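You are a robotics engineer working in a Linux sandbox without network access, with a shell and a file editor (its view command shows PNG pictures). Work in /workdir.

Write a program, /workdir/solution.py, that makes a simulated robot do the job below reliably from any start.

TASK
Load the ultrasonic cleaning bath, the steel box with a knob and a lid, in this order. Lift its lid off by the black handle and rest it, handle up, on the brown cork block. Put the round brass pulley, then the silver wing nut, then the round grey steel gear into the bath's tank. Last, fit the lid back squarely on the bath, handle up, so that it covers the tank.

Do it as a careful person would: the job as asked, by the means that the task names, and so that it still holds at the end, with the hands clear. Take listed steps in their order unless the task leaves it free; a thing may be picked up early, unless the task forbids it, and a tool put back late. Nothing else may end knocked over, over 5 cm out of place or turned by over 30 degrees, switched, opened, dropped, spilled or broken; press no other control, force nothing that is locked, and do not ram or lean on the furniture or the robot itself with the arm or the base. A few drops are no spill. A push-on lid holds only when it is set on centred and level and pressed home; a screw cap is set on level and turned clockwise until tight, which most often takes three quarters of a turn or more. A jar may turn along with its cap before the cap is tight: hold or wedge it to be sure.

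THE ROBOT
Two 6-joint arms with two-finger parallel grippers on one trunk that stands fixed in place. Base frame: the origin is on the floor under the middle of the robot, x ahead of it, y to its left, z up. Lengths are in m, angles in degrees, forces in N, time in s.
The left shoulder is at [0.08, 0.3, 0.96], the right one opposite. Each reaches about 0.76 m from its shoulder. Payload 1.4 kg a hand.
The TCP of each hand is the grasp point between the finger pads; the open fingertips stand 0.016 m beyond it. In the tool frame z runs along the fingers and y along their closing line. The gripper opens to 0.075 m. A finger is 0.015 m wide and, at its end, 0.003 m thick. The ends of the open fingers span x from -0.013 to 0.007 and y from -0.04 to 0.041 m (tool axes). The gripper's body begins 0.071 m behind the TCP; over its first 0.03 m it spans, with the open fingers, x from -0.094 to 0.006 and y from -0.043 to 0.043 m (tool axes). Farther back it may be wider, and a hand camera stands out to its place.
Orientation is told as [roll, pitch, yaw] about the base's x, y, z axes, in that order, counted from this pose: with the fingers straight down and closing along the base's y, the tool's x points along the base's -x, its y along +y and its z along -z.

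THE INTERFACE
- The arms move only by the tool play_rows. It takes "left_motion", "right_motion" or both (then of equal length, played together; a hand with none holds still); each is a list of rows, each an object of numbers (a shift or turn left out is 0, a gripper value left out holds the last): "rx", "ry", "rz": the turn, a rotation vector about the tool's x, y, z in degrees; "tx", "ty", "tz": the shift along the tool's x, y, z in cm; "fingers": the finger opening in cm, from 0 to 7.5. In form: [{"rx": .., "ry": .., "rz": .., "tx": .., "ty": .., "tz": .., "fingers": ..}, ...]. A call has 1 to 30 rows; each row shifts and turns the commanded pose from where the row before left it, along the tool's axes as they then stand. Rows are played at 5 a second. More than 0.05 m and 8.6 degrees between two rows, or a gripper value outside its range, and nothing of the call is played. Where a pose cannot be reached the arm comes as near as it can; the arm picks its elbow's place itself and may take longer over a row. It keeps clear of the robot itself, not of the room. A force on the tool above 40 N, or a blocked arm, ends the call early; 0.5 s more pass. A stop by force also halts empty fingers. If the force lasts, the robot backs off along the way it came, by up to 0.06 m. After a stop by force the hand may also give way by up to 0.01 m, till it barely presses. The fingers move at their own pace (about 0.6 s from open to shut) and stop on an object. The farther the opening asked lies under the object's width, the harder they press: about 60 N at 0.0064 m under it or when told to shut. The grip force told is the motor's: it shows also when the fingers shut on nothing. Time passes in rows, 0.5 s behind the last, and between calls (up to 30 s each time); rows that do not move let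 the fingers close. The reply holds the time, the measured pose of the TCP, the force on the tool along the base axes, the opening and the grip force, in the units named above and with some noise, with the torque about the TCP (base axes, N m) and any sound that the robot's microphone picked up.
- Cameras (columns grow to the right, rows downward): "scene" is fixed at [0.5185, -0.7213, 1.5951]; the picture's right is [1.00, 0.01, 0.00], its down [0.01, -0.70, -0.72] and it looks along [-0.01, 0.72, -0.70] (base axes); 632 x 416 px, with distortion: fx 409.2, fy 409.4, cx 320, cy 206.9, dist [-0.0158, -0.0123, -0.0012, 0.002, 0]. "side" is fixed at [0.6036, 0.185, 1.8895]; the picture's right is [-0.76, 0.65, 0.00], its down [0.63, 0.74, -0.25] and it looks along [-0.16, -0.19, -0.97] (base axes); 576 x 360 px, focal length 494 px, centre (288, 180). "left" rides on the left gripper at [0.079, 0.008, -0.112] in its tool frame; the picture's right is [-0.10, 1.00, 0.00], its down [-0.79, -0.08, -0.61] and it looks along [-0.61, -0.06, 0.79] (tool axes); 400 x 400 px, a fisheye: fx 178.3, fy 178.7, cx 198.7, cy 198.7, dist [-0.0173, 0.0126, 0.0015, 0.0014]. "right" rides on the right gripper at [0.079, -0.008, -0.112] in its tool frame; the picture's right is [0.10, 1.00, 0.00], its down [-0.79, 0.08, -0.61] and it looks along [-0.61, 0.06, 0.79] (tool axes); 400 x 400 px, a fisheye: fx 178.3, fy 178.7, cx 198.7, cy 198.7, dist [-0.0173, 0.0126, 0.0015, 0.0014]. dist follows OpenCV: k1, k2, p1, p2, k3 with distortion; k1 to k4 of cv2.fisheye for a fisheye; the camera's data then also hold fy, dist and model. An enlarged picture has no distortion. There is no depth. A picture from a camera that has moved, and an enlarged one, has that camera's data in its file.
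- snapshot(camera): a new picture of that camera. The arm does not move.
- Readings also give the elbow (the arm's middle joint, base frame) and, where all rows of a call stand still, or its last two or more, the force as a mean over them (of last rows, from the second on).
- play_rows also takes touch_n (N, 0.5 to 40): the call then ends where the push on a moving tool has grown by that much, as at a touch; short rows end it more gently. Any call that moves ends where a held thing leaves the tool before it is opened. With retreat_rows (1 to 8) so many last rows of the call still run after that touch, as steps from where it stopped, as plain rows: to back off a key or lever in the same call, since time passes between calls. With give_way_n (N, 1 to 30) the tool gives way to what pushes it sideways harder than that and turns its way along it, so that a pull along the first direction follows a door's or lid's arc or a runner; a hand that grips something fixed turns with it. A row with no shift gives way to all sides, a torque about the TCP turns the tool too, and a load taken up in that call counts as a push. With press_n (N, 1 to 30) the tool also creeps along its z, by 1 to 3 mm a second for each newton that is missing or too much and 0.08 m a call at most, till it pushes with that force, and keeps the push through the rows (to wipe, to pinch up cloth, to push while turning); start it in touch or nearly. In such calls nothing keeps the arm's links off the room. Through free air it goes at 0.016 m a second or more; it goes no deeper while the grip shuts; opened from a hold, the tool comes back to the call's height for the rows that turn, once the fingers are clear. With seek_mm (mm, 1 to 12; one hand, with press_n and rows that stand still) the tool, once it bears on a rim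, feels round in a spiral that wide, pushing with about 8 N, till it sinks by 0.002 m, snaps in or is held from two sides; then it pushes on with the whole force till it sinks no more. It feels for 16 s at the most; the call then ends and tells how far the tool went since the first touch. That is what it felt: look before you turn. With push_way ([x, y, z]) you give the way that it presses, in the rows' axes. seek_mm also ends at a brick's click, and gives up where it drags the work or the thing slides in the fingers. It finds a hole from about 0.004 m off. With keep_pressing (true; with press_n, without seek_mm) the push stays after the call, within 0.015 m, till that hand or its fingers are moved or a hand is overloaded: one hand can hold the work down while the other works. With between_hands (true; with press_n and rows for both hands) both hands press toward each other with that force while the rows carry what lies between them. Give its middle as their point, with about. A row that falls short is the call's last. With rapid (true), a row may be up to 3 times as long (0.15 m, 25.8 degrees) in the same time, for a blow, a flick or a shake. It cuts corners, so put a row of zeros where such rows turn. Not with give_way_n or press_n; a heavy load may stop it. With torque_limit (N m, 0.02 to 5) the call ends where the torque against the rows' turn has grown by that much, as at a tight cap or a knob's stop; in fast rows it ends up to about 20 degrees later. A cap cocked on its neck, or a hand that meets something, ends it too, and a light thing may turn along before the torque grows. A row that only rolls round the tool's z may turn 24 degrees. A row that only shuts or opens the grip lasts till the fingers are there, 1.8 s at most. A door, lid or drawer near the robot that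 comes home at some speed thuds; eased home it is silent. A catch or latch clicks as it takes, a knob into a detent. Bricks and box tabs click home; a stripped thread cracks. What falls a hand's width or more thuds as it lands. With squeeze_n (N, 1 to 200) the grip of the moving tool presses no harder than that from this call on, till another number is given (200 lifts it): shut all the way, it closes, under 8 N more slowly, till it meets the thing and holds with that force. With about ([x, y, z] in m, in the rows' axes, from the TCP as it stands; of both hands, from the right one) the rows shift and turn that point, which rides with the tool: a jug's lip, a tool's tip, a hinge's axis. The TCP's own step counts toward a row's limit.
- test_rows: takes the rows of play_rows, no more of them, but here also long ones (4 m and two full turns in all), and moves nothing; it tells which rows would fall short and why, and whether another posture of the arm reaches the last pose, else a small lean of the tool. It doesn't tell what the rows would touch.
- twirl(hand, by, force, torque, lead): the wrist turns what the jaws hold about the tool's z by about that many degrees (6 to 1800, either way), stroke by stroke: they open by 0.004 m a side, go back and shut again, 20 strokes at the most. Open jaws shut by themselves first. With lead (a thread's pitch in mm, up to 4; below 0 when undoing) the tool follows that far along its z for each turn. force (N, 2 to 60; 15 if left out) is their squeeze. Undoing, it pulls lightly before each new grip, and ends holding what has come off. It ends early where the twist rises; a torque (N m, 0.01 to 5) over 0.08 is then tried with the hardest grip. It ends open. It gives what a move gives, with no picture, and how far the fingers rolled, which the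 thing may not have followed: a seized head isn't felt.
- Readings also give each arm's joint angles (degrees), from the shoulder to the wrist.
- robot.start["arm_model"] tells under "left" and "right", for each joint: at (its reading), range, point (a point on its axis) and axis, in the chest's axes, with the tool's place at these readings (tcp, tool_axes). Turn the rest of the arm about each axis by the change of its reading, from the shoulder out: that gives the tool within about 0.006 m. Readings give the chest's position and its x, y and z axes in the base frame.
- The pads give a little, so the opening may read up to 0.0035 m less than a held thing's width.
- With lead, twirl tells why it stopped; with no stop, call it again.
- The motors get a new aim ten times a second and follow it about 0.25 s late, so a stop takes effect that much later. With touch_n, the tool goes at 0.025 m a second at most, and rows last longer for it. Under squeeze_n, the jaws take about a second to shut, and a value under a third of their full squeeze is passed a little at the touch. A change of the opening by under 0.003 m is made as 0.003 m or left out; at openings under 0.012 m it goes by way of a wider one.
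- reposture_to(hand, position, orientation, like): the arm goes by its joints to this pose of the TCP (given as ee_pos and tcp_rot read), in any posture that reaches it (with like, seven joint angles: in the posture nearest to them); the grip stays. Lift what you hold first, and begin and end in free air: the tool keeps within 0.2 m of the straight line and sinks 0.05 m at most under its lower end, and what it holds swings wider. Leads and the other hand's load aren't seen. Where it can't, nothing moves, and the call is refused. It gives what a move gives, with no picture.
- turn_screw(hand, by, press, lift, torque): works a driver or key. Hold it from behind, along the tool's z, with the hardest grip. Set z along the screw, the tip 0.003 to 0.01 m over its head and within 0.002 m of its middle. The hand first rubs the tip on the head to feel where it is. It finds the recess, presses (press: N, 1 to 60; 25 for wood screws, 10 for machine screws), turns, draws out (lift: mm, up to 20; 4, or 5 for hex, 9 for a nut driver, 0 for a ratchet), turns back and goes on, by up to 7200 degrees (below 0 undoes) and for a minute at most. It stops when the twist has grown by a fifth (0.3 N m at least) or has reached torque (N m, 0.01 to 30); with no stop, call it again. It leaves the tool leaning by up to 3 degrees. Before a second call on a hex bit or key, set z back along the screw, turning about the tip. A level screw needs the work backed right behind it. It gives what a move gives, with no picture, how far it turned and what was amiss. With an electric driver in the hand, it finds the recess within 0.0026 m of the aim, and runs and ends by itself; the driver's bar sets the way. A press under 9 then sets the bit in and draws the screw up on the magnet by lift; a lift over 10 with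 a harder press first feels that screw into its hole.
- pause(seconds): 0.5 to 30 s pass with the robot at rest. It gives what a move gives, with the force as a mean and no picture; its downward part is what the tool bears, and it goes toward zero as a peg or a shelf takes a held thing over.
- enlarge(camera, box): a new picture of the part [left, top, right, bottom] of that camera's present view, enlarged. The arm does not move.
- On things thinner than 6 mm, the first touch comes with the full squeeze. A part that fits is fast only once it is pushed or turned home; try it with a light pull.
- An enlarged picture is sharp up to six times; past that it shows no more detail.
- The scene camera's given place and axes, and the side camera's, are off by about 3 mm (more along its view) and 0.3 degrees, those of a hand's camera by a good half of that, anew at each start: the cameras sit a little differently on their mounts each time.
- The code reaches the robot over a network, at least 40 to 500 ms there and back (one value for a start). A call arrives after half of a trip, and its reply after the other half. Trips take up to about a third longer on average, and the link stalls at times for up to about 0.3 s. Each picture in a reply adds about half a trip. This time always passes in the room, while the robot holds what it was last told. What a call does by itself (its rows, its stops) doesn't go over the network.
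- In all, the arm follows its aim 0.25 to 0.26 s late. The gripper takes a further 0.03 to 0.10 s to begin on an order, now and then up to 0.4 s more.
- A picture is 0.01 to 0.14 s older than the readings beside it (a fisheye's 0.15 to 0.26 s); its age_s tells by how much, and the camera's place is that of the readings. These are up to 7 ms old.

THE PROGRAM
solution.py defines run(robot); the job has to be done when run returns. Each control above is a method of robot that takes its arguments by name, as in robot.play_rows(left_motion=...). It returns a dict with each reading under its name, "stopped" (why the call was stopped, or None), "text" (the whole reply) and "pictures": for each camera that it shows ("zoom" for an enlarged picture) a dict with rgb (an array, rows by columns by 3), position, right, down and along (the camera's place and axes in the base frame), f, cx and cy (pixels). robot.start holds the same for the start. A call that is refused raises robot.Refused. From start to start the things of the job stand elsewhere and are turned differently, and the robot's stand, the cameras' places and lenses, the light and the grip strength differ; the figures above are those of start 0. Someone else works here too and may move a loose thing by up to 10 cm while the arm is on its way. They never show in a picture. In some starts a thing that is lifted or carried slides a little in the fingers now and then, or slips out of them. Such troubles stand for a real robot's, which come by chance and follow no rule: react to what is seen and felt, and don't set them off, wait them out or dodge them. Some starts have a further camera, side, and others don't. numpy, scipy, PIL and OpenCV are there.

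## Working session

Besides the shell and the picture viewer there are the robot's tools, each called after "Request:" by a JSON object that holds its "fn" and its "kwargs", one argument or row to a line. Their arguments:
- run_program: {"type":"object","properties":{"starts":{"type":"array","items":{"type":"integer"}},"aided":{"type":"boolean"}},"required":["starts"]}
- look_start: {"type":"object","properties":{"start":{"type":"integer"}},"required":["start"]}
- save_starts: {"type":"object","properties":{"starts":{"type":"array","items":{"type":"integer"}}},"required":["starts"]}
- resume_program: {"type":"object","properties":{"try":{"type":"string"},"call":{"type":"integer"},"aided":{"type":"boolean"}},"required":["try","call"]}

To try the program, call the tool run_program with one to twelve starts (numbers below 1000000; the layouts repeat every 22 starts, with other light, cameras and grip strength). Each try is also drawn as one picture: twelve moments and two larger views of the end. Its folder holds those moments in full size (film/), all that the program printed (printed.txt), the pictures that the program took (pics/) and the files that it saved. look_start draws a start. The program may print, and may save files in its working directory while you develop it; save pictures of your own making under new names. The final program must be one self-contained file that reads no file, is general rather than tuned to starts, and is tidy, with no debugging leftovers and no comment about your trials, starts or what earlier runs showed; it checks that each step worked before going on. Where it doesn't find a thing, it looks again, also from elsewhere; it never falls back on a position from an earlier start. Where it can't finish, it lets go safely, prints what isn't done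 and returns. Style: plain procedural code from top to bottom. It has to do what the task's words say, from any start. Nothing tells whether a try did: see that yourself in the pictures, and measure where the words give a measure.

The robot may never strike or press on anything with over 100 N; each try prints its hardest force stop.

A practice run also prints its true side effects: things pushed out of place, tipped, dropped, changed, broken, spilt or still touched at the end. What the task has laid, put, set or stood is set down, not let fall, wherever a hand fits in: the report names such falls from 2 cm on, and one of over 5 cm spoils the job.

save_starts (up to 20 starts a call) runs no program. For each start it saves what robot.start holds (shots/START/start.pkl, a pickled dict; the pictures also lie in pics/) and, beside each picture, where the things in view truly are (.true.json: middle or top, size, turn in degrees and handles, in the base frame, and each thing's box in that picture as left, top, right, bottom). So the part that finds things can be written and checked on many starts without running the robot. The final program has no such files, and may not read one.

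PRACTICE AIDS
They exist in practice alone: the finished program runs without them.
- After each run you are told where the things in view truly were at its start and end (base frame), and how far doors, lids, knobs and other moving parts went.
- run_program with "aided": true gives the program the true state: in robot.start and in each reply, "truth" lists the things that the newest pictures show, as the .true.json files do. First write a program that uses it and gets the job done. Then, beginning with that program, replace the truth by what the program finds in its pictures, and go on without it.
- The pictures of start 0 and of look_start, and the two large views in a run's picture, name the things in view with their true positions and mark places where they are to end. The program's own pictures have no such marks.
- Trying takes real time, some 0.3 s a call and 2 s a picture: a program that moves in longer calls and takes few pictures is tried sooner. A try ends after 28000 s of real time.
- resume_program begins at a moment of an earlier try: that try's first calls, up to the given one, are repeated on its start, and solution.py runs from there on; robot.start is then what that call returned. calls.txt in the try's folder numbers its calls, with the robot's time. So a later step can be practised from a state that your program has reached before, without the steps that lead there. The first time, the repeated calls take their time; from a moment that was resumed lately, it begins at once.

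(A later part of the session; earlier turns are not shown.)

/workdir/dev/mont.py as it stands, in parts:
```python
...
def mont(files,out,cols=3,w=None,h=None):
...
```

```bash
cd /workdir && cat src/h_find.py && cat src/i_job.py
```

```text
# ---------------------------------------------------------------- finding things

def look_at(arm, middle, radius, distance):
    """Bring the hand camera over the space round a point; False if it can't get there."""
    q = plan_view(arm, circle(radius, 0, 5)[1:] + middle, distance)
    return q is not None and travel(arm, q)


def hide_bath(picture):
    """The picture with the pixels masked whose rays meet the bath."""
    p, R = poses(world['bath'])
    rays = viewing_rays(picture, np.indices(picture['hidden'].shape[::-1]).T) @ (picture['axes'].T @ R)
    corners = np.array([(-0.137, -0.09, BENCH + 0.005 - p[2]), (0.137, 0.09, 0)])
    meets = (corners - (picture['position'] - p) @ R) / (rays[:, :, None] + 1e-12)
    return dict(picture, hidden=picture['hidden'] | (meets.max(2).min(-1) > np.maximum(meets.min(2).max(-1), 0)))


def find_closed_bath():
    """The lid's pose on the bath. The fixed camera that shows it best is the reference from then on."""
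    ahead, reach = [0.52, 0, BATH_TOP + LID_THICKNESS, 0, 0, 0], [0.28, 0.42, 0, 1.7, 0, 0]
    for cameras in (world['fixed'], world['fixed'] + list(world['arms'])):
        fits = {camera: fit_outline([snapshot(camera)], LID, ahead, reach, first=50000) for camera in cameras}
        world['reference'] = max(world['fixed'], key=lambda camera: fits[camera][1])
        lid, score = max(fits.values(), key=lambda fit: fit[1])
        print('closed', {c: round(f[1], 2) for c, f in fits.items()})  # DEV
        if score > 0.25:
            return lid
        for arm in world['arms'].values():
            p, R = hand_pose(arm)
            follow(arm, [inverse(arm, np.r_[p[:2], 1.03], R), LOOKOUT])
    return None


def refit(outline, pose, reach=0.02):
    """A flat thing's pose near a guess, from an enlarged picture of the reference camera, and how clearly it shows."""
    picture = enlarge(world['reference'], around(pose, 0.16 + reach))
    return fit_outline([picture], outline, pose, [reach, reach, 0, 4 * reach, 0, 0], first=int(200000 * reach))


def find_open_bath(guess):
    """Note the pose of the bath's rim, seen with the arms out of the way. False if it isn't seen."""
    for arm in world['arms'].values():
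        park(arm)
    for reach in (0.03, 0.13):
        rim, score = refit(RIM, guess, reach)
        print('rim', (rim - guess)[:4] * [1000, 1000, 1000, 57.3], round(score, 2))  # DEV
        if score > 0.3:
            world['bath'] = rim
            return True
    return False


def find_block(arm):
    """The pose of the block's top: roughly from the fixed cameras, else by looking round the bath; then from right above."""
    bath = world['bath']
    beside = np.r_[bath[:2] + [-0.04, 0.28], BLOCK_TOP, 0, 0, 0]
    guesses = [fit_outline([hide_bath(picture)], BLOCK, beside, [0.15, 0.2, 0, 1.7, 0, 0], WARM, first=15000)
               for picture in fixed_pictures(around(beside, 0.28))]
    print('  block guesses', [(g[:2] * 1000, round(s, 2)) for g, s in guesses])  # DEV
    spots = [guess[:3] for guess, score in sorted(guesses, key=lambda fit: -fit[1]) if score > 0.27]
    shifts = (-0.05, 0.25), (0, 0.38), (0.08, 0.25), (-0.15, 0.1), (-0.05, -0.26)
    for spot in spots[:1] + [np.r_[bath[:2] + shift, BLOCK_TOP] for shift in shifts]:
        for _ in range(2):
            if not look_at(arm, spot, 0.07, 0.25):
                break
            picture = hide_bath(snapshot(arm['name']))
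            block, score = fit_outline([picture], BLOCK, np.r_[spot, 0, 0, 0], [0.15, 0.15, 0, 1.7, 0, 0], WARM, first=15000)
            warmth = sample(shade(picture, X - Z, 1), project(picture, place(rectangle(0.04, 0.018, 0, 0.01), *poses(block))))
            print('  block', block[:4] * [1000, 1000, 1000, 57.3], round(score, 2), np.sort(warmth)[[2, 12, -3]].astype(float).round(2).tolist())  # DEV
            if score < 0.25 or np.mean(warmth > 0.25) < 0.7:
                break
            if score > 0.35 and np.linalg.norm(block[:3] - spot) < 0.06:
                return block
            spot = block[:3]
    return None


def find_lid(arm):
    """The lid's pose as the arm's own camera sees it: near its last place, or wherever a fixed camera finds it."""
    levels = np.array([BENCH, BLOCK_TOP, BATH_TOP]) + LID_THICKNESS
    for attempt in range(3):
        lid = world['lid']
        if attempt:
            park(arm)
            guess, reach = np.r_[lid[:2], 0.88, 0, 0, 0], [0.25, 0.35, 0.1, 1.7, 0.3, 0.3]
            fits = [fit_outline([snapshot(camera)], LID, guess, reach, first=100000) for camera in world['fixed']]
            lid = max(fits, key=lambda fit: fit[1])[0]
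        if not look_at(arm, lid[:3], 0.09, 0.27):
            continue
        picture = snapshot(arm['name'])
        fits = [fit_outline([picture], LID, np.r_[lid[:2], z, lid[3], 0, 0], [0.12, 0.12, 0, 1.6, 0, 0], first=20000) for z in levels]
        flat, flat_score = max(fits, key=lambda fit: fit[1])
        free, free_score = fit_outline([picture], LID, flat, [0.04, 0.04, 0.05, 0.2, 0.45, 0.45], first=30000)
        print('  lid', flat[:4] * [1000, 1000, 1000, 57.3], round(flat_score, 2), (free - flat) * [1000, 1000, 1000, 57.3, 57.3, 57.3], round(free_score, 2))  # DEV
        if max(flat_score, free_score) > 0.28:
            world['lid'] = free if np.abs(free[4:]).max() > 0.1 and free_score > flat_score + 0.03 else flat
            return world['lid']
    return None


def ground(pose, half_x, half_y):
    """A level grid of points round a pose, a millimetre apart."""
    x, y = np.meshgrid(np.arange(-half_x, half_x, 0.001), np.arange(-half_y, half_y, 0.001))
    return np.stack([x, y, 0 * x], -1) @ turn(Z, pose[3]).T + pose[:3]


def patches(picture, middle, reach):
    """The small things within the arms' reach that stand out from the green mat round a point, as seen from above."""
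    grid = ground(np.r_[middle, 0], reach, reach)
    pixels = project(picture, grid)
    blur = max(0.5, 0.0004 * picture['f'] / np.linalg.norm(picture['position'] - middle))
    stark, warm, green = (sample(shade(picture, *mix), pixels) for mix in ((NOT_GREEN, blur), (X - Z, blur), (Y - X, 3 * blur)))
    if np.isfinite(green).sum() < 500:
        return []
    mat = np.uint8(green > np.clip(np.nanpercentile(green, 90) / 2, 0.08, 0.16))
    mat = cv2.morphologyEx(mat, cv2.MORPH_OPEN, np.ones((9, 9)))
    if not mat.any():
        return []
    bench = cv2.rectangle(np.zeros_like(mat), cv2.boundingRect(mat), 1, -1)
    mask = bench * (stark > np.median(stark[mat > 0]) + 0.65)
    mask = cv2.morphologyEx(mask, cv2.MORPH_CLOSE, cv2.getStructuringElement(cv2.MORPH_ELLIPSE, (5, 5)))
    found = []
    for contour in cv2.findContours(mask, cv2.RETR_EXTERNAL, cv2.CHAIN_APPROX_NONE)[0]:
        inside = cv2.drawContours(np.zeros_like(mask), [contour], 0, 1, -1) > 0
        if 40 < inside.sum() < 2200:
            rows, columns = np.nonzero(inside)
            axes = np.linalg.eigh(np.cov(columns, rows))[1][:, ::-1]
            found.append({'pose': np.r_[grid[rows, columns].mean(0), np.arctan2(axes[1, 0], axes[0, 0]), 0, 0],
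                          'size': (np.ptp(np.c_[columns, rows] @ axes, axis=0) + 1) / 1000,
                          'area': inside.sum(), 'warm': np.nanmedian(warm[inside]),
                          'fill': cv2.contourArea(cv2.convexHull(contour)) / max(np.prod(cv2.minAreaRect(contour)[1]), 1)})
    return [patch for patch in found if np.linalg.norm(list(SHOULDERS.values()) - patch['pose'][:3], axis=1).min() < 0.72]


def unlikeness(name, patch):
    """How much a patch differs from the part, which may have tipped over once it was handled: under 1 for a good likeness."""
    return min(np.linalg.norm([*np.log(1000 * patch['size'] / [length, width]) / [0.35, 0.45], np.log(patch['area'] / area) / 0.9,
                               (patch['warm'] - warm) / 0.25, max(patch['fill'] - fill, 0) / 0.06])
               for length, width, area, warm, fill in PARTS[name][:1 + (name in world['handled'])])


def likeliest(name, found, limit):
    """The patches that might be the part and look no more like another, best first."""
    found = [patch for patch in found
             if unlikeness(name, patch) <= min(limit, *(unlikeness(other, patch) for other in world['waiting']))]
    return sorted(found, key=lambda patch: unlikeness(name, patch))


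def bench_spots():
    """Middles of the stretches of bench along the bath's front, nearest to its right first."""
    shifts = (-0.02, -0.26), (-0.12, -0.1), (0, -0.45), (-0.12, 0.15), (-0.02, 0.35)
    return [np.r_[world['bath'][:2] + shift, BENCH + 0.008] for shift in shifts]


def note_parts(found, limit):
    """Note where these patches show the parts that are still to be loaded and not yet found."""
    for name in world['waiting']:
        for patch in likeliest(name, found, limit)[:1]:
            world['parts'].setdefault(name, patch)
        print('  note', name, [(p['pose'][:2] * 1000, round(unlikeness(name, p), 1)) for p in likeliest(name, found, 2.2)[:3]])  # DEV


def find_part(arm, name):
    """Note the part as seen from right above, and return the camera's place. None if it isn't seen anywhere."""
    for spot in ([world['parts'][name]['pose'][:3]] if name in world['parts'] else []) + bench_spots():
        if not look_at(arm, spot, 0.04, 0.2):
            continue
        overview = patches(hide_bath(snapshot(arm['name'])), spot, 0.2)
        note_parts(overview, 1.0)
        for patch in likeliest(name, overview, 2.2)[:3]:
            middle = patch['pose'][:3]
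            within, rays = sight(arm, true_joints(arm), middle)
            if (within[0] < 0.1 or rays[0, 2] > -0.93 * np.linalg.norm(rays)) and not look_at(arm, middle, 0.04, 0.2):
                continue
            picture = enlarge(arm['name'], around(patch['pose'], 0.04, 0.01))
            found = [] if picture is None else patches(hide_bath(picture), middle, 0.05)
            print('  close', name, [(p['pose'][:4] * [1000, 1000, 1000, 57.3], (p['size'] * 1000).round(), p['area'], round(p['warm'], 2), round(p['fill'], 2), round(unlikeness(name, p), 1)) for p in likeliest(name, found, 9)[:1]])  # DEV
            for part in likeliest(name, found, 1.3)[:1]:
                world['parts'][name] = part
                return picture['position']
    world['parts'].pop(name, None)
    return None


def find_shared_spot(arm, name, part):
    """The part as it would lie on bare mat where both arms can handle it; None if no such place is seen."""
    arms, bath = list(world['arms'].values()), world['bath']
    spots = RNG.uniform([bath[0] - 0.13, -0.3, BENCH, -np.pi, 0, 0], [bath[0] + 0.05, 0.3, BENCH, np.pi, 0, 0], (600, 6))
    spots = spots[gaps(spots[:, :3], obstacles(BENCH - 0.1, (name,))) > 0.06]
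    spots = spots[np.argsort(np.max([np.linalg.norm(spots[:, :3] - each['base'], axis=1) for each in arms], 0))]
    disc = np.vstack([circle(radius, 0) for radius in np.arange(0, 0.036, 0.005)])
    for middle in spots[:60:20]:
        if not look_at(arm, middle[:3], 0.05, 0.22):
            continue
        picture = hide_bath(snapshot(arm['name']))
        stark = sample(shade(picture, NOT_GREEN, 0.7), project(picture, spots[:, None, :3] + disc))
        near = np.linalg.norm((spots - middle)[:, :2], axis=1) < 0.12
        bare = near & (np.abs(stark - np.nanpercentile(stark[near], 35)).max(1) < 0.5)
        print('  shared', middle[:2], near.sum(), bare.sum())  # DEV
        for spot in spots[bare][:8]:
            moved = dict(part, pose=spot + [0, 0, 0.008, 0, 0, 0])
            if all(plan_pick(each, name, moved) for each in arms):
                return moved
    return None


def tank_floor():
    return ground(world['bath'] + [0, 0, TANK_FLOOR + 0.008 - BATH_TOP, 0, 0, 0], 0.107, 0.06)


def look_into_tank(arm, view):
    """The tank's floor as the hand camera sees it from the joints view; None if the arm can't get there."""
    if view is None or not travel(arm, view):
        return None
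    settle(arm, view)
    seen, score = fit_outline([snapshot(arm['name'])], RIM, world['bath'], [0.03, 0.03, 0, 0.1, 0, 0], first=8000)  # DEV
    print('  rim', (seen - world['bath'])[:4] * [1000, 1000, 1000, 57.3], round(score, 2))  # DEV
    picture = enlarge(arm['name'], tank_floor()[::17, ::19].reshape(-1, 3))
    return None if picture is None else sample(shade(picture, BRIGHT, 0.8), project(picture, tank_floor()))


def newcomer(before, after):
    """Where the tank's floor shows a thing that wasn't there before; None if it shows none."""
    if before is None or after is None:
        return None
    after, nearby = after - np.nanmedian(after - before), np.ones((5, 5))
    changed = np.maximum(after - cv2.dilate(before, nearby), cv2.erode(before, nearby) - after) > 0.08
    area = cv2.boxFilter(np.float32(changed), -1, (31, 31), normalize=False, borderType=cv2.BORDER_CONSTANT)
    print('  newcomer', area.max(), changed.sum())  # DEV
    _P.append(dict(floors=(before, after)))  # DEV
    return tank_floor()[area > 0.9 * area.max()].mean(0) if area.max() > 130 else None


def off_ray(point, camera, target):
    """How far a point lies from the ray that leads from a camera to a target."""
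    return np.linalg.norm(np.cross(point - camera, target - camera)) / np.linalg.norm(target - camera)


def cross_rays(pose, cameras, points):
    """The pose, shifted to where a ray from afar and a surer one from nearby meet, at about its own height."""
    weights, total = [np.outer(Z, Z) / 0.003 ** 2], Z * pose[2] / 0.003 ** 2
    for camera, point, spread in zip(cameras, points, (0.002, 0.0007)):
        ray = (point - camera) / np.linalg.norm(point - camera)
        weights.append((np.eye(3) - np.outer(ray, ray)) / spread ** 2)
        total = total + weights[-1] @ point
    return np.r_[np.linalg.solve(sum(weights), total), pose[3:]]


# ---------------------------------------------------------------- handling the lid

def line_to(arm, p, R, count=4):
    """Joint waypoints for a straight run of the hand to a pose."""
    start, start_R = hand_pose(arm)
    share = np.linspace(0, 1, count + 1)[1:, None]
    twist = Rotation.from_matrix(R @ start_R.T).as_rotvec()
    return inverse(arm, start + share * (p - start), Rotation.from_rotvec(share * twist).as_matrix() @ start_R)


def go_straight(arm, p, R, tolerance=0.002):
    waypoints = line_to(arm, p, R)
    return follow(arm, waypoints, 0.015) and settle(arm, waypoints[-1], tolerance)


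def hand_on(lid, grip):
    """The tool's pose when it holds a lid of this pose with this grip."""
    p, R = poses(lid)
    return p + R @ grip[0], R @ grip[1]


def holds_handle(arm):
    return holds(arm, 0.004, 0.014)


def grasp_lid(arm, grip):
    """Close the hand on the handle, unless a last look shows the lid elsewhere. Returns the grip as it came out, or None."""
    lid = world['lid']
    p, R = hand_on(lid, grip)
    set_fingers(arm, LID_OPENING)
    near = inverse(arm, p + stand_off(R)[1], R)
    if not (travel(arm, near) and settle(arm, near, 0.003)):
        return None
    picture = snapshot(arm['name'])
    seen = fit_outline([picture], LID, lid, [0.015, 0.015, 0, 0.06, 0, 0], coarse=0.006)[0]
    handle, handle_score = fit_outline([picture], HANDLE, seen, [0.008, 0.008, 0, 0, 0, 0], coarse=0.004)
    score_here = fit_outline([picture], LID, lid, [0.015, 0.015, 0.008, 0.06, 0, 0], coarse=0.006)[1]
    score_anywhere = fit_outline([picture], LID, lid, [0.11, 0.11, 0.008, 0.6, 0, 0], first=20000)[1]
    print('  near lid', (seen - lid)[:4] * [1000, 1000, 1000, 57.3], round(score_here, 2), round(score_anywhere, 2), (handle - lid)[:2] * 1000, round(handle_score, 2))  # DEV
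    if handle_score < 0.12 or score_anywhere > score_here + 0.04:
        return None
    across = R[:, 1] * ((handle - lid)[:3] @ R[:, 1])
    lid, p = lid + np.r_[across, 0, 0, 0], p + across
    if go_straight(arm, p + stand_off(R)[0], R) and go_straight(arm, p, R, 0.0015):
        set_fingers(arm, 0)
        print('  grip', opening(arm), (hand_pose(arm)[0] - p) @ R * 1000)  # DEV
        if holds_handle(arm):
            (hand_p, hand_R), (lid_p, lid_R) = hand_pose(arm), poses(lid)
            hand_p = hand_p - R[:, 1] * ((hand_p - p) @ R[:, 1])
            return lid_R.T @ (hand_p - lid_p), lid_R.T @ hand_R
    release_lid(arm)
    return None


def release_lid(arm):
    set_fingers(arm, LID_OPENING)
    p, R = hand_pose(arm)
    for shift in stand_off(R):
        go_straight(arm, p + shift, R, 0.005)


def carry_lid(arm, grip, target):
    """Carry the gripped lid over and rest it at the target. False if it leaves the hand, is held up or meets nothing there."""
    way = carry_poses(world['lid'], target[None])[0]
    for stage in (way[1:7], way[7:13], np.linspace(way[12], target + [0, 0, 0.012, 0, 0, 0], 6)[1:]):
        q = inverse(arm, *hand_on(stage, grip))
        arrived = (follow(arm, q, 0.025) or holds_handle(arm)) and settle(arm, q[-1], 0.003)
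        p, R = hand_pose(arm)
        R = R @ grip[1].T
        world['lid'] = np.r_[p - R @ grip[0], stage[-1, 3] + Rotation.from_matrix(R @ poses(stage[-1])[1].T).as_rotvec()[2], 0, 0]
        print('  carry', opening(arm), round(miss(arm, q[-1]) * 1000, 1))  # DEV
        watch('carry', stage[-1], arm)  # DEV
        if not (arrived and holds_handle(arm)):
            return False
    follow(arm, [inverse(arm, *hand_on(target, grip))], 0.005)
    world['lid'] = target
    return touch_down(arm, 0.02)


def move_lid(arm, support, spare):
    """Take the lid from where it lies and rest it on the support; if that fails, put it back, or else down where it is."""
    source = world['lid']
    plan = plan_lid(arm, source, support, spare)
    grip = plan and grasp_lid(arm, plan[0])
    if not grip:
        return
    for target in (plan[1], source):
        if carry_lid(arm, grip, target) or not holds_handle(arm):
            break
    else:
        touch_down(arm, 0.25)
    if not holds_handle(arm):
        world['lid'][2] = BATH_TOP if np.linalg.norm((world['lid'] - world['bath'])[:2]) < 0.1 else BLOCK_TOP
    release_lid(arm)


def lid_onto_block(arm):
    """True once the lid is seen to lie level at the block's height and the bath is seen open."""
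    closed = world['lid']
    for _ in range(6):
        block = find_block(arm)
        if block is not None:
            watch('block', block, arm)  # DEV
            move_lid(arm, block + [0, 0, LID_THICKNESS, 0, 0, 0], (0.04, 0.015))
        elif world['lid'][2] < BLOCK_TOP + 0.08:
            move_lid(arm, closed, (0, 0))
        else:
            return False
        lid = find_lid(arm)
        watch('found', world['lid'], arm)  # DEV
        if lid is None:
            return False
        if abs(lid[2] - BLOCK_TOP) < 0.01 and not lid[4:].any():
            is_open = find_open_bath(closed - [0, 0, LID_THICKNESS, 0, 0, 0])
            world['lid offset'] = np.clip(0.75 * (closed - world['bath'])[:2], -0.01, 0.01)
            return is_open
    return False


def slide_lid(arm, seat):
    """Slide the lid, which lies on the bath, the last millimetres to its seat."""
    lid = world['lid']
    plan = plan_lid(arm, lid, seat, (0, 0))
    if plan and grasp_lid(arm, plan[0]):
        (p, R), twist = hand_pose(arm), turn(Z, seat[3] - lid[3])
        go_straight(arm, seat[:3] + twist @ (p - lid[:3]), twist @ R, 0.0012)
        world['lid'] = seat
        release_lid(arm)


def lid_onto_bath(arm):
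    """True once the lid is seen to sit squarely on the bath, as it sat before."""
    find_open_bath(world['bath'])
    seat, off = world['bath'] + np.r_[world['lid offset'], LID_THICKNESS, 0, 0, 0], np.inf
    for attempt in range(8):
        if off < 0.02:
            slide_lid(arm, seat)
        elif find_lid(arm) is not None:
            watch('found', world['lid'], arm)  # DEV
            move_lid(arm, seat, (0, 0))
        else:
            return False
        park(arm)
        lid, score = refit(LID, seat, 0.03)
        print('  seat', (lid - seat)[:4] * [1000, 1000, 1000, 57.3], round(score, 2))  # DEV
        off = np.linalg.norm((lid - seat)[:4] * [1, 1, 0, 0.12]) if score > 0.25 else np.inf
        if off < 0.02:
            world['lid'] = lid
        if off < 0.004 + 0.0005 * attempt:
            return True
    return False


# ---------------------------------------------------------------- handling the parts

def pick(arm, name, above):
    """Lift a part that a camera has just seen from above. Returns where it is in the tool's axes, or None."""
    part = world['parts'][name]
    pose, plan = part['pose'], plan_pick(arm, name, part)
    if plan is None:
        return None
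    p, R = plan
    set_fingers(arm, pick_opening(part))
    near = inverse(arm, p + 0.045 * Z, R)
    if not (travel(arm, near, 0.025) and settle(arm, near, 0.003)):
        return None
    picture = enlarge(arm['name'], around(pose, 0.03, 0.015))
    found = [] if picture is None else patches(picture, pose[:3], 0.05)
    found = [patch for patch in found
             if patch['area'] > 0.4 * part['area'] and off_ray(pose[:3], picture['position'], patch['pose'][:3]) < 0.014]
    print('  near', [((q['pose'] - pose)[:2] * 1000, q['area']) for q in found])  # DEV
    watch('near', pose, arm, name)  # DEV
    if not found:
        return None
    seen = cross_rays(pose, (above, picture['position']), (pose[:3], max(found, key=lambda patch: patch['area'])['pose'][:3]))
    print('  crossed', (seen - pose)[:3] * 1000)  # DEV
    p = p + (seen - pose)[:3] * [1, 1, 0]
    go_straight(arm, p + 0.028 * Z, R)
    go_straight(arm, p + 0.007 * Z, R, 0.0015)
    touch_down(arm, 0.02)
    low_p, low_R = hand_pose(arm)
    held = low_R.T @ (np.r_[seen[:2], low_p[2] - p[2] + pose[2]] - low_p) * [1, 0, 1]
    set_fingers(arm, 0)
    world['handled'].add(name)
    print('  grip', opening(arm), world['reading'][arm['name'] + '_grasp_force'], (low_p - p) * 1000, held * 1000)  # DEV
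    if not holds(arm, most=part['size'][1] + 0.005):
        set_fingers(arm, pick_opening(part))
    go_straight(arm, p + 0.05 * Z, R, 0.006)
    watch('lifted', pose, arm, name, held)  # DEV
    return held if holds(arm) else None


def carry_part(arm, held, goal):
    return travel(arm, goal, 0.025, np.r_[held, 0.02][None], 0.035) and settle(arm, goal, 0.003) and holds(arm)


def set_down(arm, name, held, part):
    """Rest the held part on the bench, as part tells, and let go of it. False if it isn't brought there."""
    plan = plan_pick(arm, name, part)
    if not (plan and carry_part(arm, held, inverse(arm, plan[0] + 0.045 * Z, plan[1]))):
        return False
    p, R = plan
    go_straight(arm, p + 0.012 * Z, R)
    touch_down(arm, 0.025)
    set_fingers(arm, pick_opening(part))
    go_straight(arm, p + 0.05 * Z, R, 0.006)
    return True


def bath_is_in_place(arm):
    """Whether the reference camera and the hand's camera together show the rim where it should be."""
    bath = world['bath']
    pictures = [enlarge(world['reference'], around(bath, 0.27)), snapshot(arm['name'])]
    seen, score = fit_outline(pictures, RIM, bath, [0.11, 0.11, 0, 0.4, 0, 0], first=20000)
    print('  in place', (seen - bath)[:4] * [1000, 1000, 1000, 57.3], round(score, 2))  # DEV
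    return score < 0.15 or np.linalg.norm((seen - bath)[:4] * [1, 1, 0, 0.1]) < 0.012


def lower_into_tank(arm, held):
    """Carry a part to the tank's floor and let go there. False if that didn't come about."""
    ways = (plan_tank(arm, held, opening(arm))[0] for _ in range(3))
    way = next((way for way in ways if way is not None), None)
    if way is None or not (carry_part(arm, held, way[0]) and bath_is_in_place(arm)):
        return False
    depth, on_track = 0, True
    while on_track and depth < 15:
        watch('tank', world['bath'], arm, world['waiting'][0], held)  # DEV
        depth += 3
        on_track = follow(arm, way[depth - 2:depth + 1], 0.012) and miss(arm, way[depth]) < 0.014
        if on_track:
            settle(arm, way[depth], 0.004, tries=3)
        on_track = on_track and holds(arm) and miss(arm, way[depth]) < 0.01
        print('  down', depth, round(miss(arm, way[depth]) * 1000, 1), opening(arm), world['reading'][arm['name'] + '_contact_force'])  # DEV
    if on_track:
        p, R = hand_pose(arm)
        follow(arm, [inverse(arm, p - np.clip((p + R @ held)[2] - TANK_FLOOR - 0.014, 0, 0.008) * Z, R)], 0.005)
        print('  crept', (hand_pose(arm)[0] - p) * 1000, world['reading'][arm['name'] + '_contact_force'])  # DEV
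        watch('bottom', world['bath'], arm, world['waiting'][0], held)  # DEV
        set_fingers(arm, opening(arm) + 0.008)
    for depth in range(depth - 3, -1, -3):
        follow(arm, way[depth:depth + 3][::-1], 0.015)
        settle(arm, way[depth], 0.004, tries=2)
    return on_track


def rate_tank_reach(arm):
    """Note how well an arm gets into the tank. At a near tie the right arm, on the parts' side, comes first."""
    way, rating = plan_tank(arm, 0.009 * Z, 0.033)
    arm['reaches tank'], arm['tank rating'] = way is not None, rating - 0.002 * arm['side']


def take_turn(arm):
    """Put the other arm out of the way, and see that this one knows its errors."""
    if not all(park(other) for other in world['arms'].values() if other is not arm):
        return False
    if not arm['calibrated'] and calibrate(arm, RIM, world['bath']):
        rate_tank_reach(arm)
    return arm['calibrated']


def arms_for(name):
    """The arms, best first: those that can take the part where it was last seen, then by how well they get into the tank."""
    known = world['parts'].get(name)
    return sorted(world['arms'].values(),
                  key=lambda arm: (known is not None and plan_pick(arm, name, known) is None, -arm['tank rating']))


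def fetch(name):
    """Find the part and lift it with the first arm that can. Returns that arm and where it holds the part, or None."""
    for _ in range(6):
        for arm in arms_for(name):
            above = find_part(arm, name) if take_turn(arm) else None
            if above is not None:
                break
        else:
            return None
        held = pick(arm, name, above)
        if held is not None:
            return arm, held
    return None


def load(name):
    """Get a part into the tank, by way of the bench if the arm that can fetch it doesn't reach the tank."""
    watcher = max(arms_for(name), key=lambda arm: arm['reaches tank'])
    view = plan_view(watcher, tank_floor()[10::99, 10::193].reshape(-1, 3), 0.32) if take_turn(watcher) else None
    before, let_go = look_into_tank(watcher, view), False
    for _ in range(6):
        fetched = fetch(name)
        if fetched is None:
            break
        (arm, held), part = fetched, world['parts'].pop(name)
        if arm['reaches tank']:
            let_go = lower_into_tank(arm, held)
        else:
            part = find_shared_spot(arm, name, part) or part
        on_bench = holds(arm) and any(set_down(arm, name, held, part) for _ in range(2))
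        if holds(arm):
            return False
        last_place = np.r_[hand_pose(arm)[0][:2], part['pose'][2:]]
        spot = None if on_bench or not take_turn(watcher) else newcomer(before, look_into_tank(watcher, view))
        if spot is not None:
            watch('in', np.r_[spot, 0, 0, 0], arm, name)  # DEV
            world['loaded'].append(spot)
            return True
        world['parts'][name] = dict(part, pose=last_place)
        if on_bench and arm['reaches tank']:
            find_open_bath(world['bath'])
    return let_go


# ---------------------------------------------------------------- the job

def do_job(todo):
    """Take the steps in their order, and strike each off the list once it is seen to be done."""
    left, arms = world['arms']['left'], world['arms'].values()
    lid = find_closed_bath()
    if lid is None:
        return
    world['bath'] = world['lid'] = lid
    if not all(map(park, arms)):
        return
    world['bath'] = world['lid'] = refit(LID, lid, 0.04)[0]
    watch('closed', world['lid'], left)  # DEV
    if not (calibrate(left, LID, world['lid']) and lid_onto_block(left)):
        return
    todo.pop(0)

    for arm in arms:
        rate_tank_reach(arm)
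    middle = bench_spots()[0]
    pictures = fixed_pictures(around(middle, 0.3))
    note_parts([patch for picture in pictures for patch in patches(hide_bath(picture), middle, 0.3)], 2.2)
    for name in PARTS:
        print(name)  # DEV
        if not load(name):
            return
        world['waiting'].remove(name)
        world['parts'].pop(name, None)
        todo.pop(0)

    print('lid back')  # DEV
    if take_turn(left) and lid_onto_bath(left):
        todo.pop(0)


def withdraw(arm):
    """Rest whatever the hand still holds on what lies below it, let go, and take the arm out of the way."""
    if holds(arm) and touch_down(arm, 0.3):
        set_fingers(arm, opening(arm) + 0.015)
        p, R = hand_pose(arm)
        go_straight(arm, p + 0.05 * Z, R, 0.006)
    if 'bath' in world:
        park(arm)


def run(robot):
    world.clear()
    world.update(robot=robot, reading=robot.start, arms={}, parts={}, waiting=list(PARTS), handled=set(), loaded=[])
    for name, side in (('left', 1), ('right', -1)):
        arm = dict(name=name, side=side, base=SHOULDERS[name], error=ERROR_MEAN, heading=np.zeros(6), calibrated=False)
        world['arms'][name], arm['aim'] = arm, read_joints(arm)
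        prepare(robot.start['pictures'][name], arm)
    world['fixed'] = [camera for camera in robot.start['pictures'] if camera not in world['arms']]
    todo = ['lid on the cork block', *(name + ' in the tank' for name in PARTS), 'lid back on the bath']
    try:
        do_job(todo)
    except robot.Refused as refusal:
        print('Refused:', refusal)
    for arm in world['arms'].values():
        withdraw(arm)
    print('Not done: ' + ', '.join(todo) if todo else 'Done.')
```

```bash
cd /workdir && ls runs/024_start227/pics | grep png | tail -40 | tr '\n' ' '; echo; sed -n 130,215p runs/024_start227/calls.txt | tr '\n' ';'; cat /tmp/t120.py; cat dev/replay.py
```

```text
031_zoom.png 034_left.png 039_left.png 042_left.png 043_zoom.png 044_zoom.png 047_left.png 051_left.png 081_left.png 085_zoom.png 086_zoom.png 088_zoom.png 092_right.png 094_right.png 096_right.png 100_right.png 102_right.png 105_right.png 107_right.png 109_right.png 112_zoom.png 114_right.png 115_zoom.png 118_zoom.png 133_zoom.png 134_right.png 165_zoom.png 171_zoom.png 173_right.png 175_zoom.png 188_right.png 190_zoom.png 202_right.png 203_zoom.png 215_right.png 216_zoom.png 228_right.png 229_zoom.png 242_right.png 244_zoom.png 
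130 312.3 s play_rows;131 314.2 s play_rows;132 315.9 s play_rows;133 316.0 s enlarge;134 318.8 s play_rows;135 320.4 s play_rows;136 321.9 s play_rows;137 323.6 s play_rows;138 325.1 s play_rows;139 325.2 s enlarge;140 329.2 s play_rows;141 329.5 s snapshot;142 332.5 s play_rows;143 332.6 s enlarge;144 333.8 s play_rows;145 336.7 s play_rows;146 338.4 s play_rows;147 340.1 s play_rows;148 341.4 s play_rows;149 343.1 s play_rows;150 344.7 s play_rows;151 346.4 s play_rows;152 348.1 s play_rows;153 352.1 s play_rows;154 352.2 s snapshot;155 354.8 s play_rows;156 354.9 s enlarge;157 356.3 s play_rows;158 360.0 s play_rows;159 363.1 s play_rows;160 365.7 s play_rows;161 368.2 s play_rows;162 370.7 s play_rows;163 373.2 s play_rows;164 375.6 s play_rows;165 378.1 s play_rows;166 381.3 s play_rows;167 381.4 s snapshot;168 381.7 s enlarge;169 383.1 s play_rows;170 385.6 s play_rows;171 388.3 s play_rows;172 390.8 s play_rows;173 393.2 s play_rows;174 395.7 s play_rows;175 398.2 s play_rows;176 400.7 s play_rows;177 403.1 s play_rows;178 406.7 s play_rows;179 406.9 s snapshot;180 407.2 s enlarge;181 408.6 s play_rows;182 411.9 s play_rows;183 414.8 s play_rows;184 417.4 s play_rows;185 419.9 s play_rows;186 422.6 s play_rows;187 425.0 s play_rows;188 427.5 s play_rows;189 429.9 s play_rows;190 433.2 s play_rows;191 433.4 s snapshot;192 433.8 s enlarge;193 435.0 s play_rows;194 437.4 s play_rows;195 440.3 s play_rows;196 443.4 s play_rows;197 446.2 s play_rows;198 449.1 s play_rows;199 452.0 s play_rows;200 454.9 s play_rows;201 457.8 s play_rows;202 461.9 s play_rows;203 462.0 s snapshot;204 464.3 s play_rows;205 464.5 s enlarge;206 465.7 s play_rows;207 468.7 s play_rows;208 471.6 s play_rows;209 474.3 s play_rows;210 476.8 s play_rows;211 479.2 s play_rows;212 481.7 s play_rows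;213 484.2 s play_rows;214 486.6 s play_rows;215 492.9 s play_rows;exec(open('/workdir/dev/replay.py').read())
t=open('/workdir/dev/t_mask.py').read(); exec(t[t.index('def masks'):t.index('if __name__')])
run='022_start120'; world.update(bath=np.array([0.53,-0.143,0.96,-np.pi/2,0,0]),handled=set(),waiting=['wing nut','steel gear'],parts={})
arm=new_arm('right'); recal(run,arm,RIM,world['bath'])
ims=[]
for n in (162,169,171,175,196,199,201):
    p=hide_bath(saved(run,n,arm,0.037)); mid=np.array([0.42,-0.35,0.788])
    F=patches(p,mid,0.2)
    print(n,[((f['pose'][:2]*1000).round(),(f['size']*1000).round(),f['area'],round(f['warm'],2),round(f['fill'],2),round(unlikeness('wing nut',f),1)) for f in F])
    m=masks(p,mid,0.2); ims+=[cv2.resize(i[100:300,100:300],(400,400),interpolation=cv2.INTER_NEAREST) for i in (m[0],m[2])]
mont(ims,'/workdir/dev/o.jpg',4,400,400)
exec(open('/workdir/dev/lib.py').read())
def new_arm(name):
    side=1 if name=='left' else -1
    arm=dict(name=name,side=side,base=SHOULDERS[name],error=ERROR_MEAN,heading=np.zeros(6),calibrated=False)
    s=start(0); world['reading']=s; prepare(s['pictures'][name],arm); arm['mount0']=arm['mount']; return arm
def saved(run,n,arm,width=0.075):
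    f=glob.glob(f'/workdir/runs/{run}/pics/{n:03d}_*.json')[0]; d=json.load(open(f))
    d['rgb']=cv2.imread(f.replace('.json','.png'))[:,:,::-1].copy()
    A=np.array([d['right'],d['down'],d['along']]).T; u,_,v=np.linalg.svd(A@arm['mount0'][1].T); R=u@v; p=np.array(d['position'])-R@arm['mount0'][0]
    n=arm['name']; world['reading']={n+'_ee_pos':p,n+'_tcp_rot':Rotation.from_matrix(R@DOWN).as_euler('xyz',degrees=True),n+'_gripper_width':width}
    return prepare(d,arm)
def recal(run,arm,outline,pose):
    ns=[int(f.split('/')[-1][:3]) for f in sorted(glob.glob(f'/workdir/runs/{run}/pics/*_{arm["name"]}.json'))][1:9]
    P=[saved(run,n,arm) for n in ns]
    arm['error'],m=fit_arm_error(arm,P)
    for p in P: p['position'],p['axes']=camera_pose(arm,p['joints'],arm['mount'],arm['error'])
    seen,score=fit_outline(P,outline,pose,[0.045,0.045,0.03,0.06,0,0])
    arm['error'][0]-=arm['side']*(pose[3]-seen[3]); arm['base']=pose[:3]-turn(Z,pose[3]-seen[3])@(seen[:3]-arm['base'])
    print('recal',m,round(score,2))
```

View /workdir/runs/024_start227/film.png

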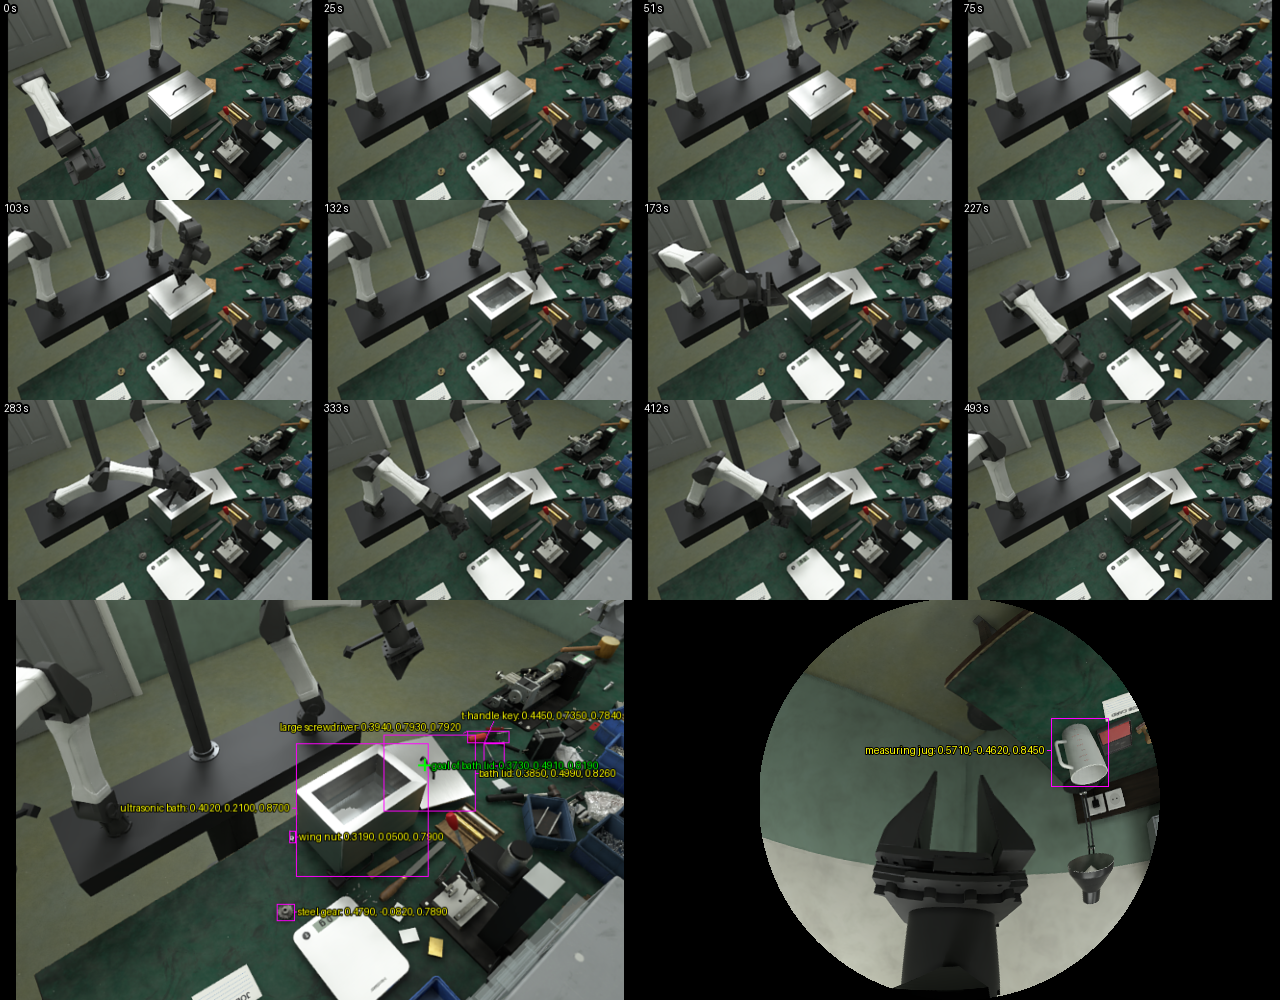

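```bash
cd /workdir && cat src/g_plan.py && python3 - <<'E'
exec(open('/workdir/dev/replay.py').read())
ims=[cv2.imread(glob.glob(f'/workdir/runs/024_start227/pics/{n:03d}_*.png')[0])[:,:,::-1] for n in (173,175,188,190,202,203,215,216,228,229,242,244)]
mont(ims,'/workdir/dev/o.jpg',4,360,360)
E
```

```text
# ---------------------------------------------------------------- planning

def leaning(yaw, sideways, forwards):
    """Tool axes that close across the direction yaw, leaning sideways and forwards of straight down."""
    return turn(Z, yaw) @ turn(X, sideways) @ turn(Y, -forwards) @ DOWN


def plan_view(arm, points, distance):
    """Joints from which the hand camera looks steeply down at the points, past the bath's walls; None if there are none."""
    balls, boxes, here = hand_balls(opening(arm)), obstacles(BENCH + 0.025), true_joints(arm)

    def score(q, _):
        within, rays = sight(arm, q, points)
        away = np.linalg.norm(rays.mean(1), axis=-1)
        blocked = gaps(points[:, None] - np.linspace(0.1, 1, 12)[:, None] * rays[:, :, None], tank_walls()).min(-1) < 0
        return (-rays[..., 2].mean(1) / away - 3 * np.abs(away - distance) + (5 * np.minimum(within - 0.15, 0) - blocked).mean(1)
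                - 0.03 * np.abs(q - here).max(-1) + 30 * np.minimum(clearance(arm, q, balls, boxes) - 0.035, 0))

    q = optimise(score, LOWEST, HIGHEST, 6000)[0]
    return q if clearance(arm, q[None], balls, boxes)[0] > 0.02 and sight(arm, q, points)[0].mean() > 0.1 else None


def stand_off(R):
    """Two shifts that back a hand off the handle: first within the fingers' plane, then also upward."""
    way = Z - R[..., 1] * R[..., 2, 1:2] - R[..., 2]
    way = 0.022 * way / np.linalg.norm(way, axis=-1, keepdims=True)
    return way, way + 0.033 * Z


def carry_poses(source, target):
    """The lid's way, for many targets: up, across well above the bath, and down."""
    top = BATH_TOP + 0.035
    corners = np.stack([np.broadcast_to(source, target.shape)] * 2 + [target] * 2, -2)
    corners[..., 1:3, 2], corners[..., 1:3, 4:] = top, 0
    return np.concatenate([corners[..., :1, :], between(corners, 6)], -2)


def plan_lid(arm, source, support, spare):
    """A grip on the handle, and a pose for the lid on the support, that the arm can go between.

    spare is how far the lid may lie along and across the support from its middle; with none, it also lies square.
    """
    hand, boxes = hand_balls(LID_OPENING), obstacles(BENCH + 0.01, ('lid',))
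    lid = rectangle(0.131, 0.084, 0, 0.015)
    plate = [((0, 0, -0.05), 0, (0.131, 0.084, 0.05))]

    def unpack(x):
        sideways, forwards, back, along, across, yaw = x.T
        grip_R, upright = (leaning(np.pi * np.round(back), sideways, lean) for lean in (forwards, 0))
        lower_corner = np.where(forwards[:, None] > 0, [0.004, 0, 0.016], [-0.012, 0, 0.016])
        grip_p = HANDLE_HEIGHT * Z - np.einsum('nij,nj->ni', grip_R, lower_corner) + 0.012 * upright @ Z
        yaw = source[3] + yaw
        yaw = yaw if any(spare) else support[3] + np.pi * np.round((yaw - support[3]) / np.pi)
        middle = support[:3] + np.c_[along * spare[0], across * spare[1], 0 * along] @ turn(Z, support[3]).T
        return grip_p, grip_R, np.c_[middle, yaw, 0 * yaw, 0 * yaw]

    def score(x, _):
        grip_p, grip_R, target = unpack(x)
        p, R = poses(carry_poses(source, target)[:, ::3])
        hand_p, hand_R = p + np.einsum('nkij,nj->nki', R, grip_p), R @ grip_R[:, None]
        ends_p, ends_R = hand_p[:, [0, -1]], hand_R[:, [0, -1]]
        q = inverse(arm, np.hstack([hand_p, ends_p + stand_off(ends_R)[1]]), np.hstack([hand_R, ends_R]))
        on_lid = (gaps(place(hand[:, :3], grip_p, grip_R), plate) - hand[:, 3]).min(-1)
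        room = np.minimum(clearance(arm, q, hand, boxes).min(-1), np.minimum(q - LOWEST, HIGHEST - q).min((1, 2)) * 0.15)
        beside = gaps(place(lid, p[:, -1], R[:, -1]), boxes).min(-1) if any(spare) else 1
        edge = np.minimum(0.055 - np.abs(x[:, 3]) * spare[0], 0.031 - np.abs(x[:, 4]) * spare[1])
        least = np.minimum(np.minimum(room, 3 * on_lid + 0.01), np.minimum(beside, edge))
        off_middle = np.linalg.norm(x[:, 3:5] * spare, axis=1)
        return (np.minimum(least, 0.015) + 0.1 * (np.minimum(room, 0.025) + 3 * on_lid - off_middle)
                - 0.0005 * np.abs(target[:, 3] - source[3]) - 0.003 * np.abs(x[:, 0]))

    best, rating = optimise(score, [-1.1, -0.6, -0.49, -1, -1, -2.2], [1.1, 0.85, 1.49, 1, 1, 2.2], 5000, 300, 12)
    grip_p, grip_R, target = unpack(best[None])
    print('  lid plan', arm['name'], round(rating * 1000, 1), np.degrees(best[[0, 1, 5]]), best[3:5] * spare * 1000)  # DEV
    return ((grip_p[0], grip_R[0]), target[0]) if rating > 0 else None


def pick_opening(part):
    return min(max(part['size'] * [0.5, 1]) + 0.017, 0.06)


def plan_pick(arm, name, part):
    """The tool's pose with the open fingertips on the bench either side of a part; None if the arm can't get there."""
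    pose, round_part = part['pose'], part['size'][0] < 1.25 * part['size'][1]
    hand = hand_balls(pick_opening(part))
    tips, body = hand[hand[:, 2] > -0.025], hand[hand[:, 2] <= -0.025]
    low, high = obstacles(BENCH - 0.1, (name,)), obstacles(BENCH, (name,))

    def unpack(x):
        R = leaning(pose[3] + x[:, 0], x[:, 1], x[:, 2])
        p = pose[:3] - np.einsum('nij,nj->ni', R, np.c_[-0.004 + 0.008 * x[:, 2], 0 * x[:, 2], 0 * x[:, 2] + 0.016])
        p[:, 2] += BENCH - place(tips[:, :3], p, R)[..., 2].min(-1)
        return p, R

    def score(x, _):
        p, R = unpack(x)
        q = inverse(arm, p[:, None] + np.outer([-0.01, 0.045], Z), R[:, None])
        least = np.minimum(clearance(arm, q[:, 0], tips, low) + 0.006, clearance(arm, q, body, high).min(-1) + 0.005)
        askew = 0 if round_part else np.abs(np.sin(x[:, 0]))
        bend = np.minimum(q[:, 1, 2], 1.0)
        return (np.minimum(least, 0.02) - 0.05 * np.maximum(askew - 0.55, 0) - 0.008 * askew - 0.03 * np.abs(x[:, 1])
                + 0.004 * bend - 0.004 * np.abs(x[:, 2] - 0.15) - 0.002)

    lean = 0.12 if round_part else 0.3
    best, rating = optimise(score, [-np.pi, -lean, -0.5], [np.pi, lean, 0.85], 4000, 300)
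    p, R = unpack(best[None])
    print('  pick plan', arm['name'], round(rating * 1000, 1), np.degrees(best))  # DEV
    return (p[0], R[0]) if rating > 0 else None


def tank_walls():
    """The open bath as boxes: four walls and a floor."""
    bath = world['bath']
    return ([box_on(bath, (0.014, 0.088), BENCH, BATH_TOP, (0.121 * end, 0, 0)) for end in (1, -1)]
            + [box_on(bath, (0.135, 0.014), BENCH, BATH_TOP, (0, 0.074 * side, 0)) for side in (1, -1)]
            + [box_on(bath, (0.135, 0.088), BENCH, TANK_FLOOR - 0.007)])


def plan_tank(arm, held, width):
    """Joint waypoints that lower a part, held at this point of the tool, from over the bath to its floor, and their rating.

    Where the hand doesn't fit so far in, the way ends a little higher. The waypoints are None if there is no way.
    """
    bath = world['bath']
    balls = np.vstack([hand_balls(width + 0.008), np.c_[circle(0.011, 0, 8) + held, np.full(9, 0.008)]])
    boxes = (tank_walls() + obstacles(BENCH + 0.025)[2:5]
             + [box_on(np.r_[spot, 0], (0.01, 0.01), BENCH, TANK_FLOOR + 0.008) for spot in world['loaded']])
    whole_bath = [box_on(bath, (0.135, 0.088), BENCH, BATH_TOP)]
    taken = [((spot - bath[:3]) @ turn(Z, bath[3]))[:2] for spot in world['loaded']]

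    def way(x, heights):
        """x: yaw, two leans, place and height over the floor at the bottom; then how these six differ at the top."""
        pose = x[:, None, :6] + np.array(heights)[:, None] ** [2, 2, 2, 2, 2, 1] * x[:, None, 6:]
        R = leaning(bath[3] + pose[..., 0], pose[..., 1], pose[..., 2])
        middle = pose[..., 3:] @ turn(Z, bath[3]).T + np.r_[bath[:2], TANK_FLOOR + PART_HEIGHT / 2]
        return inverse(arm, middle - R @ held, R)

    def whole_way(x, count):
        q = way(x, [1, 0.74, 0.5, 0.3, 0.13, 0])
        return np.hstack([q[:, :1], between(q, count)])

    def score(x, q):
        room = clearance(arm, q, balls, boxes)
        crowded = sum(np.maximum(0.045 - np.linalg.norm(x[:, 3:5] - spot, axis=1), 0) for spot in taken)
        return (np.minimum(room.min(-1), 0.012) + 2 * np.minimum(room.min(-1) - 0.007, 0) + 0.1 * np.minimum(room, 0.025).mean(-1)
                - 0.06 * crowded - 0.1 * x[:, 5] - 0.4 * np.maximum(x[:, 5] - 0.016, 0))

    def score_way(x, _):
        q = whole_way(x, 2)
        return score(x, q) + 2 * np.minimum(clearance(arm, q[:, 0], balls, whole_bath) - 0.018, 0)

    spread = np.array([np.pi / 4, 0.8, 0.3, 0.085, 0.04, 0.016])
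    bottoms = [optimise(lambda x, _: score(x, way(np.c_[x, 0 * x], [0])), middle - spread, middle + spread, 3000, 300, 18)
               for middle in itertools.product(np.arange(4) * np.pi / 2, [0], [-0.4, 0.2, 0.8], [0], [0], [0.018])]
    spread, plans = np.array([0.06, 0.06, 0.06, 0.005, 0.005, 0.003, 0.4, 0.6, 0.6, 0.08, 0.08, 0.035]), []
    for bottom, _ in sorted(bottoms, key=lambda found: -found[1])[:4]:
        middle = np.r_[bottom, np.zeros(5), 0.16]
        plans.append(optimise(score_way, middle - spread, middle + spread, 1000, 150, 24))
    best, rating = max(plans, key=lambda plan: plan[1])
    q = whole_way(best[None], 3)[0]
    room = clearance(arm, q, balls, boxes)
    print('  tank plan', arm['name'], np.array([p[1] for p in plans]) * 1000, np.degrees(best[:3]), best[3:6] * 1000, (room[::3] * 1000).round(), room.min().round(4) * 1000, best[11].round(3))  # DEV
    return q if room.min() > 0.001 and clearance(arm, q[:1], balls, whole_bath)[0] > 0.008 else None, rating
```

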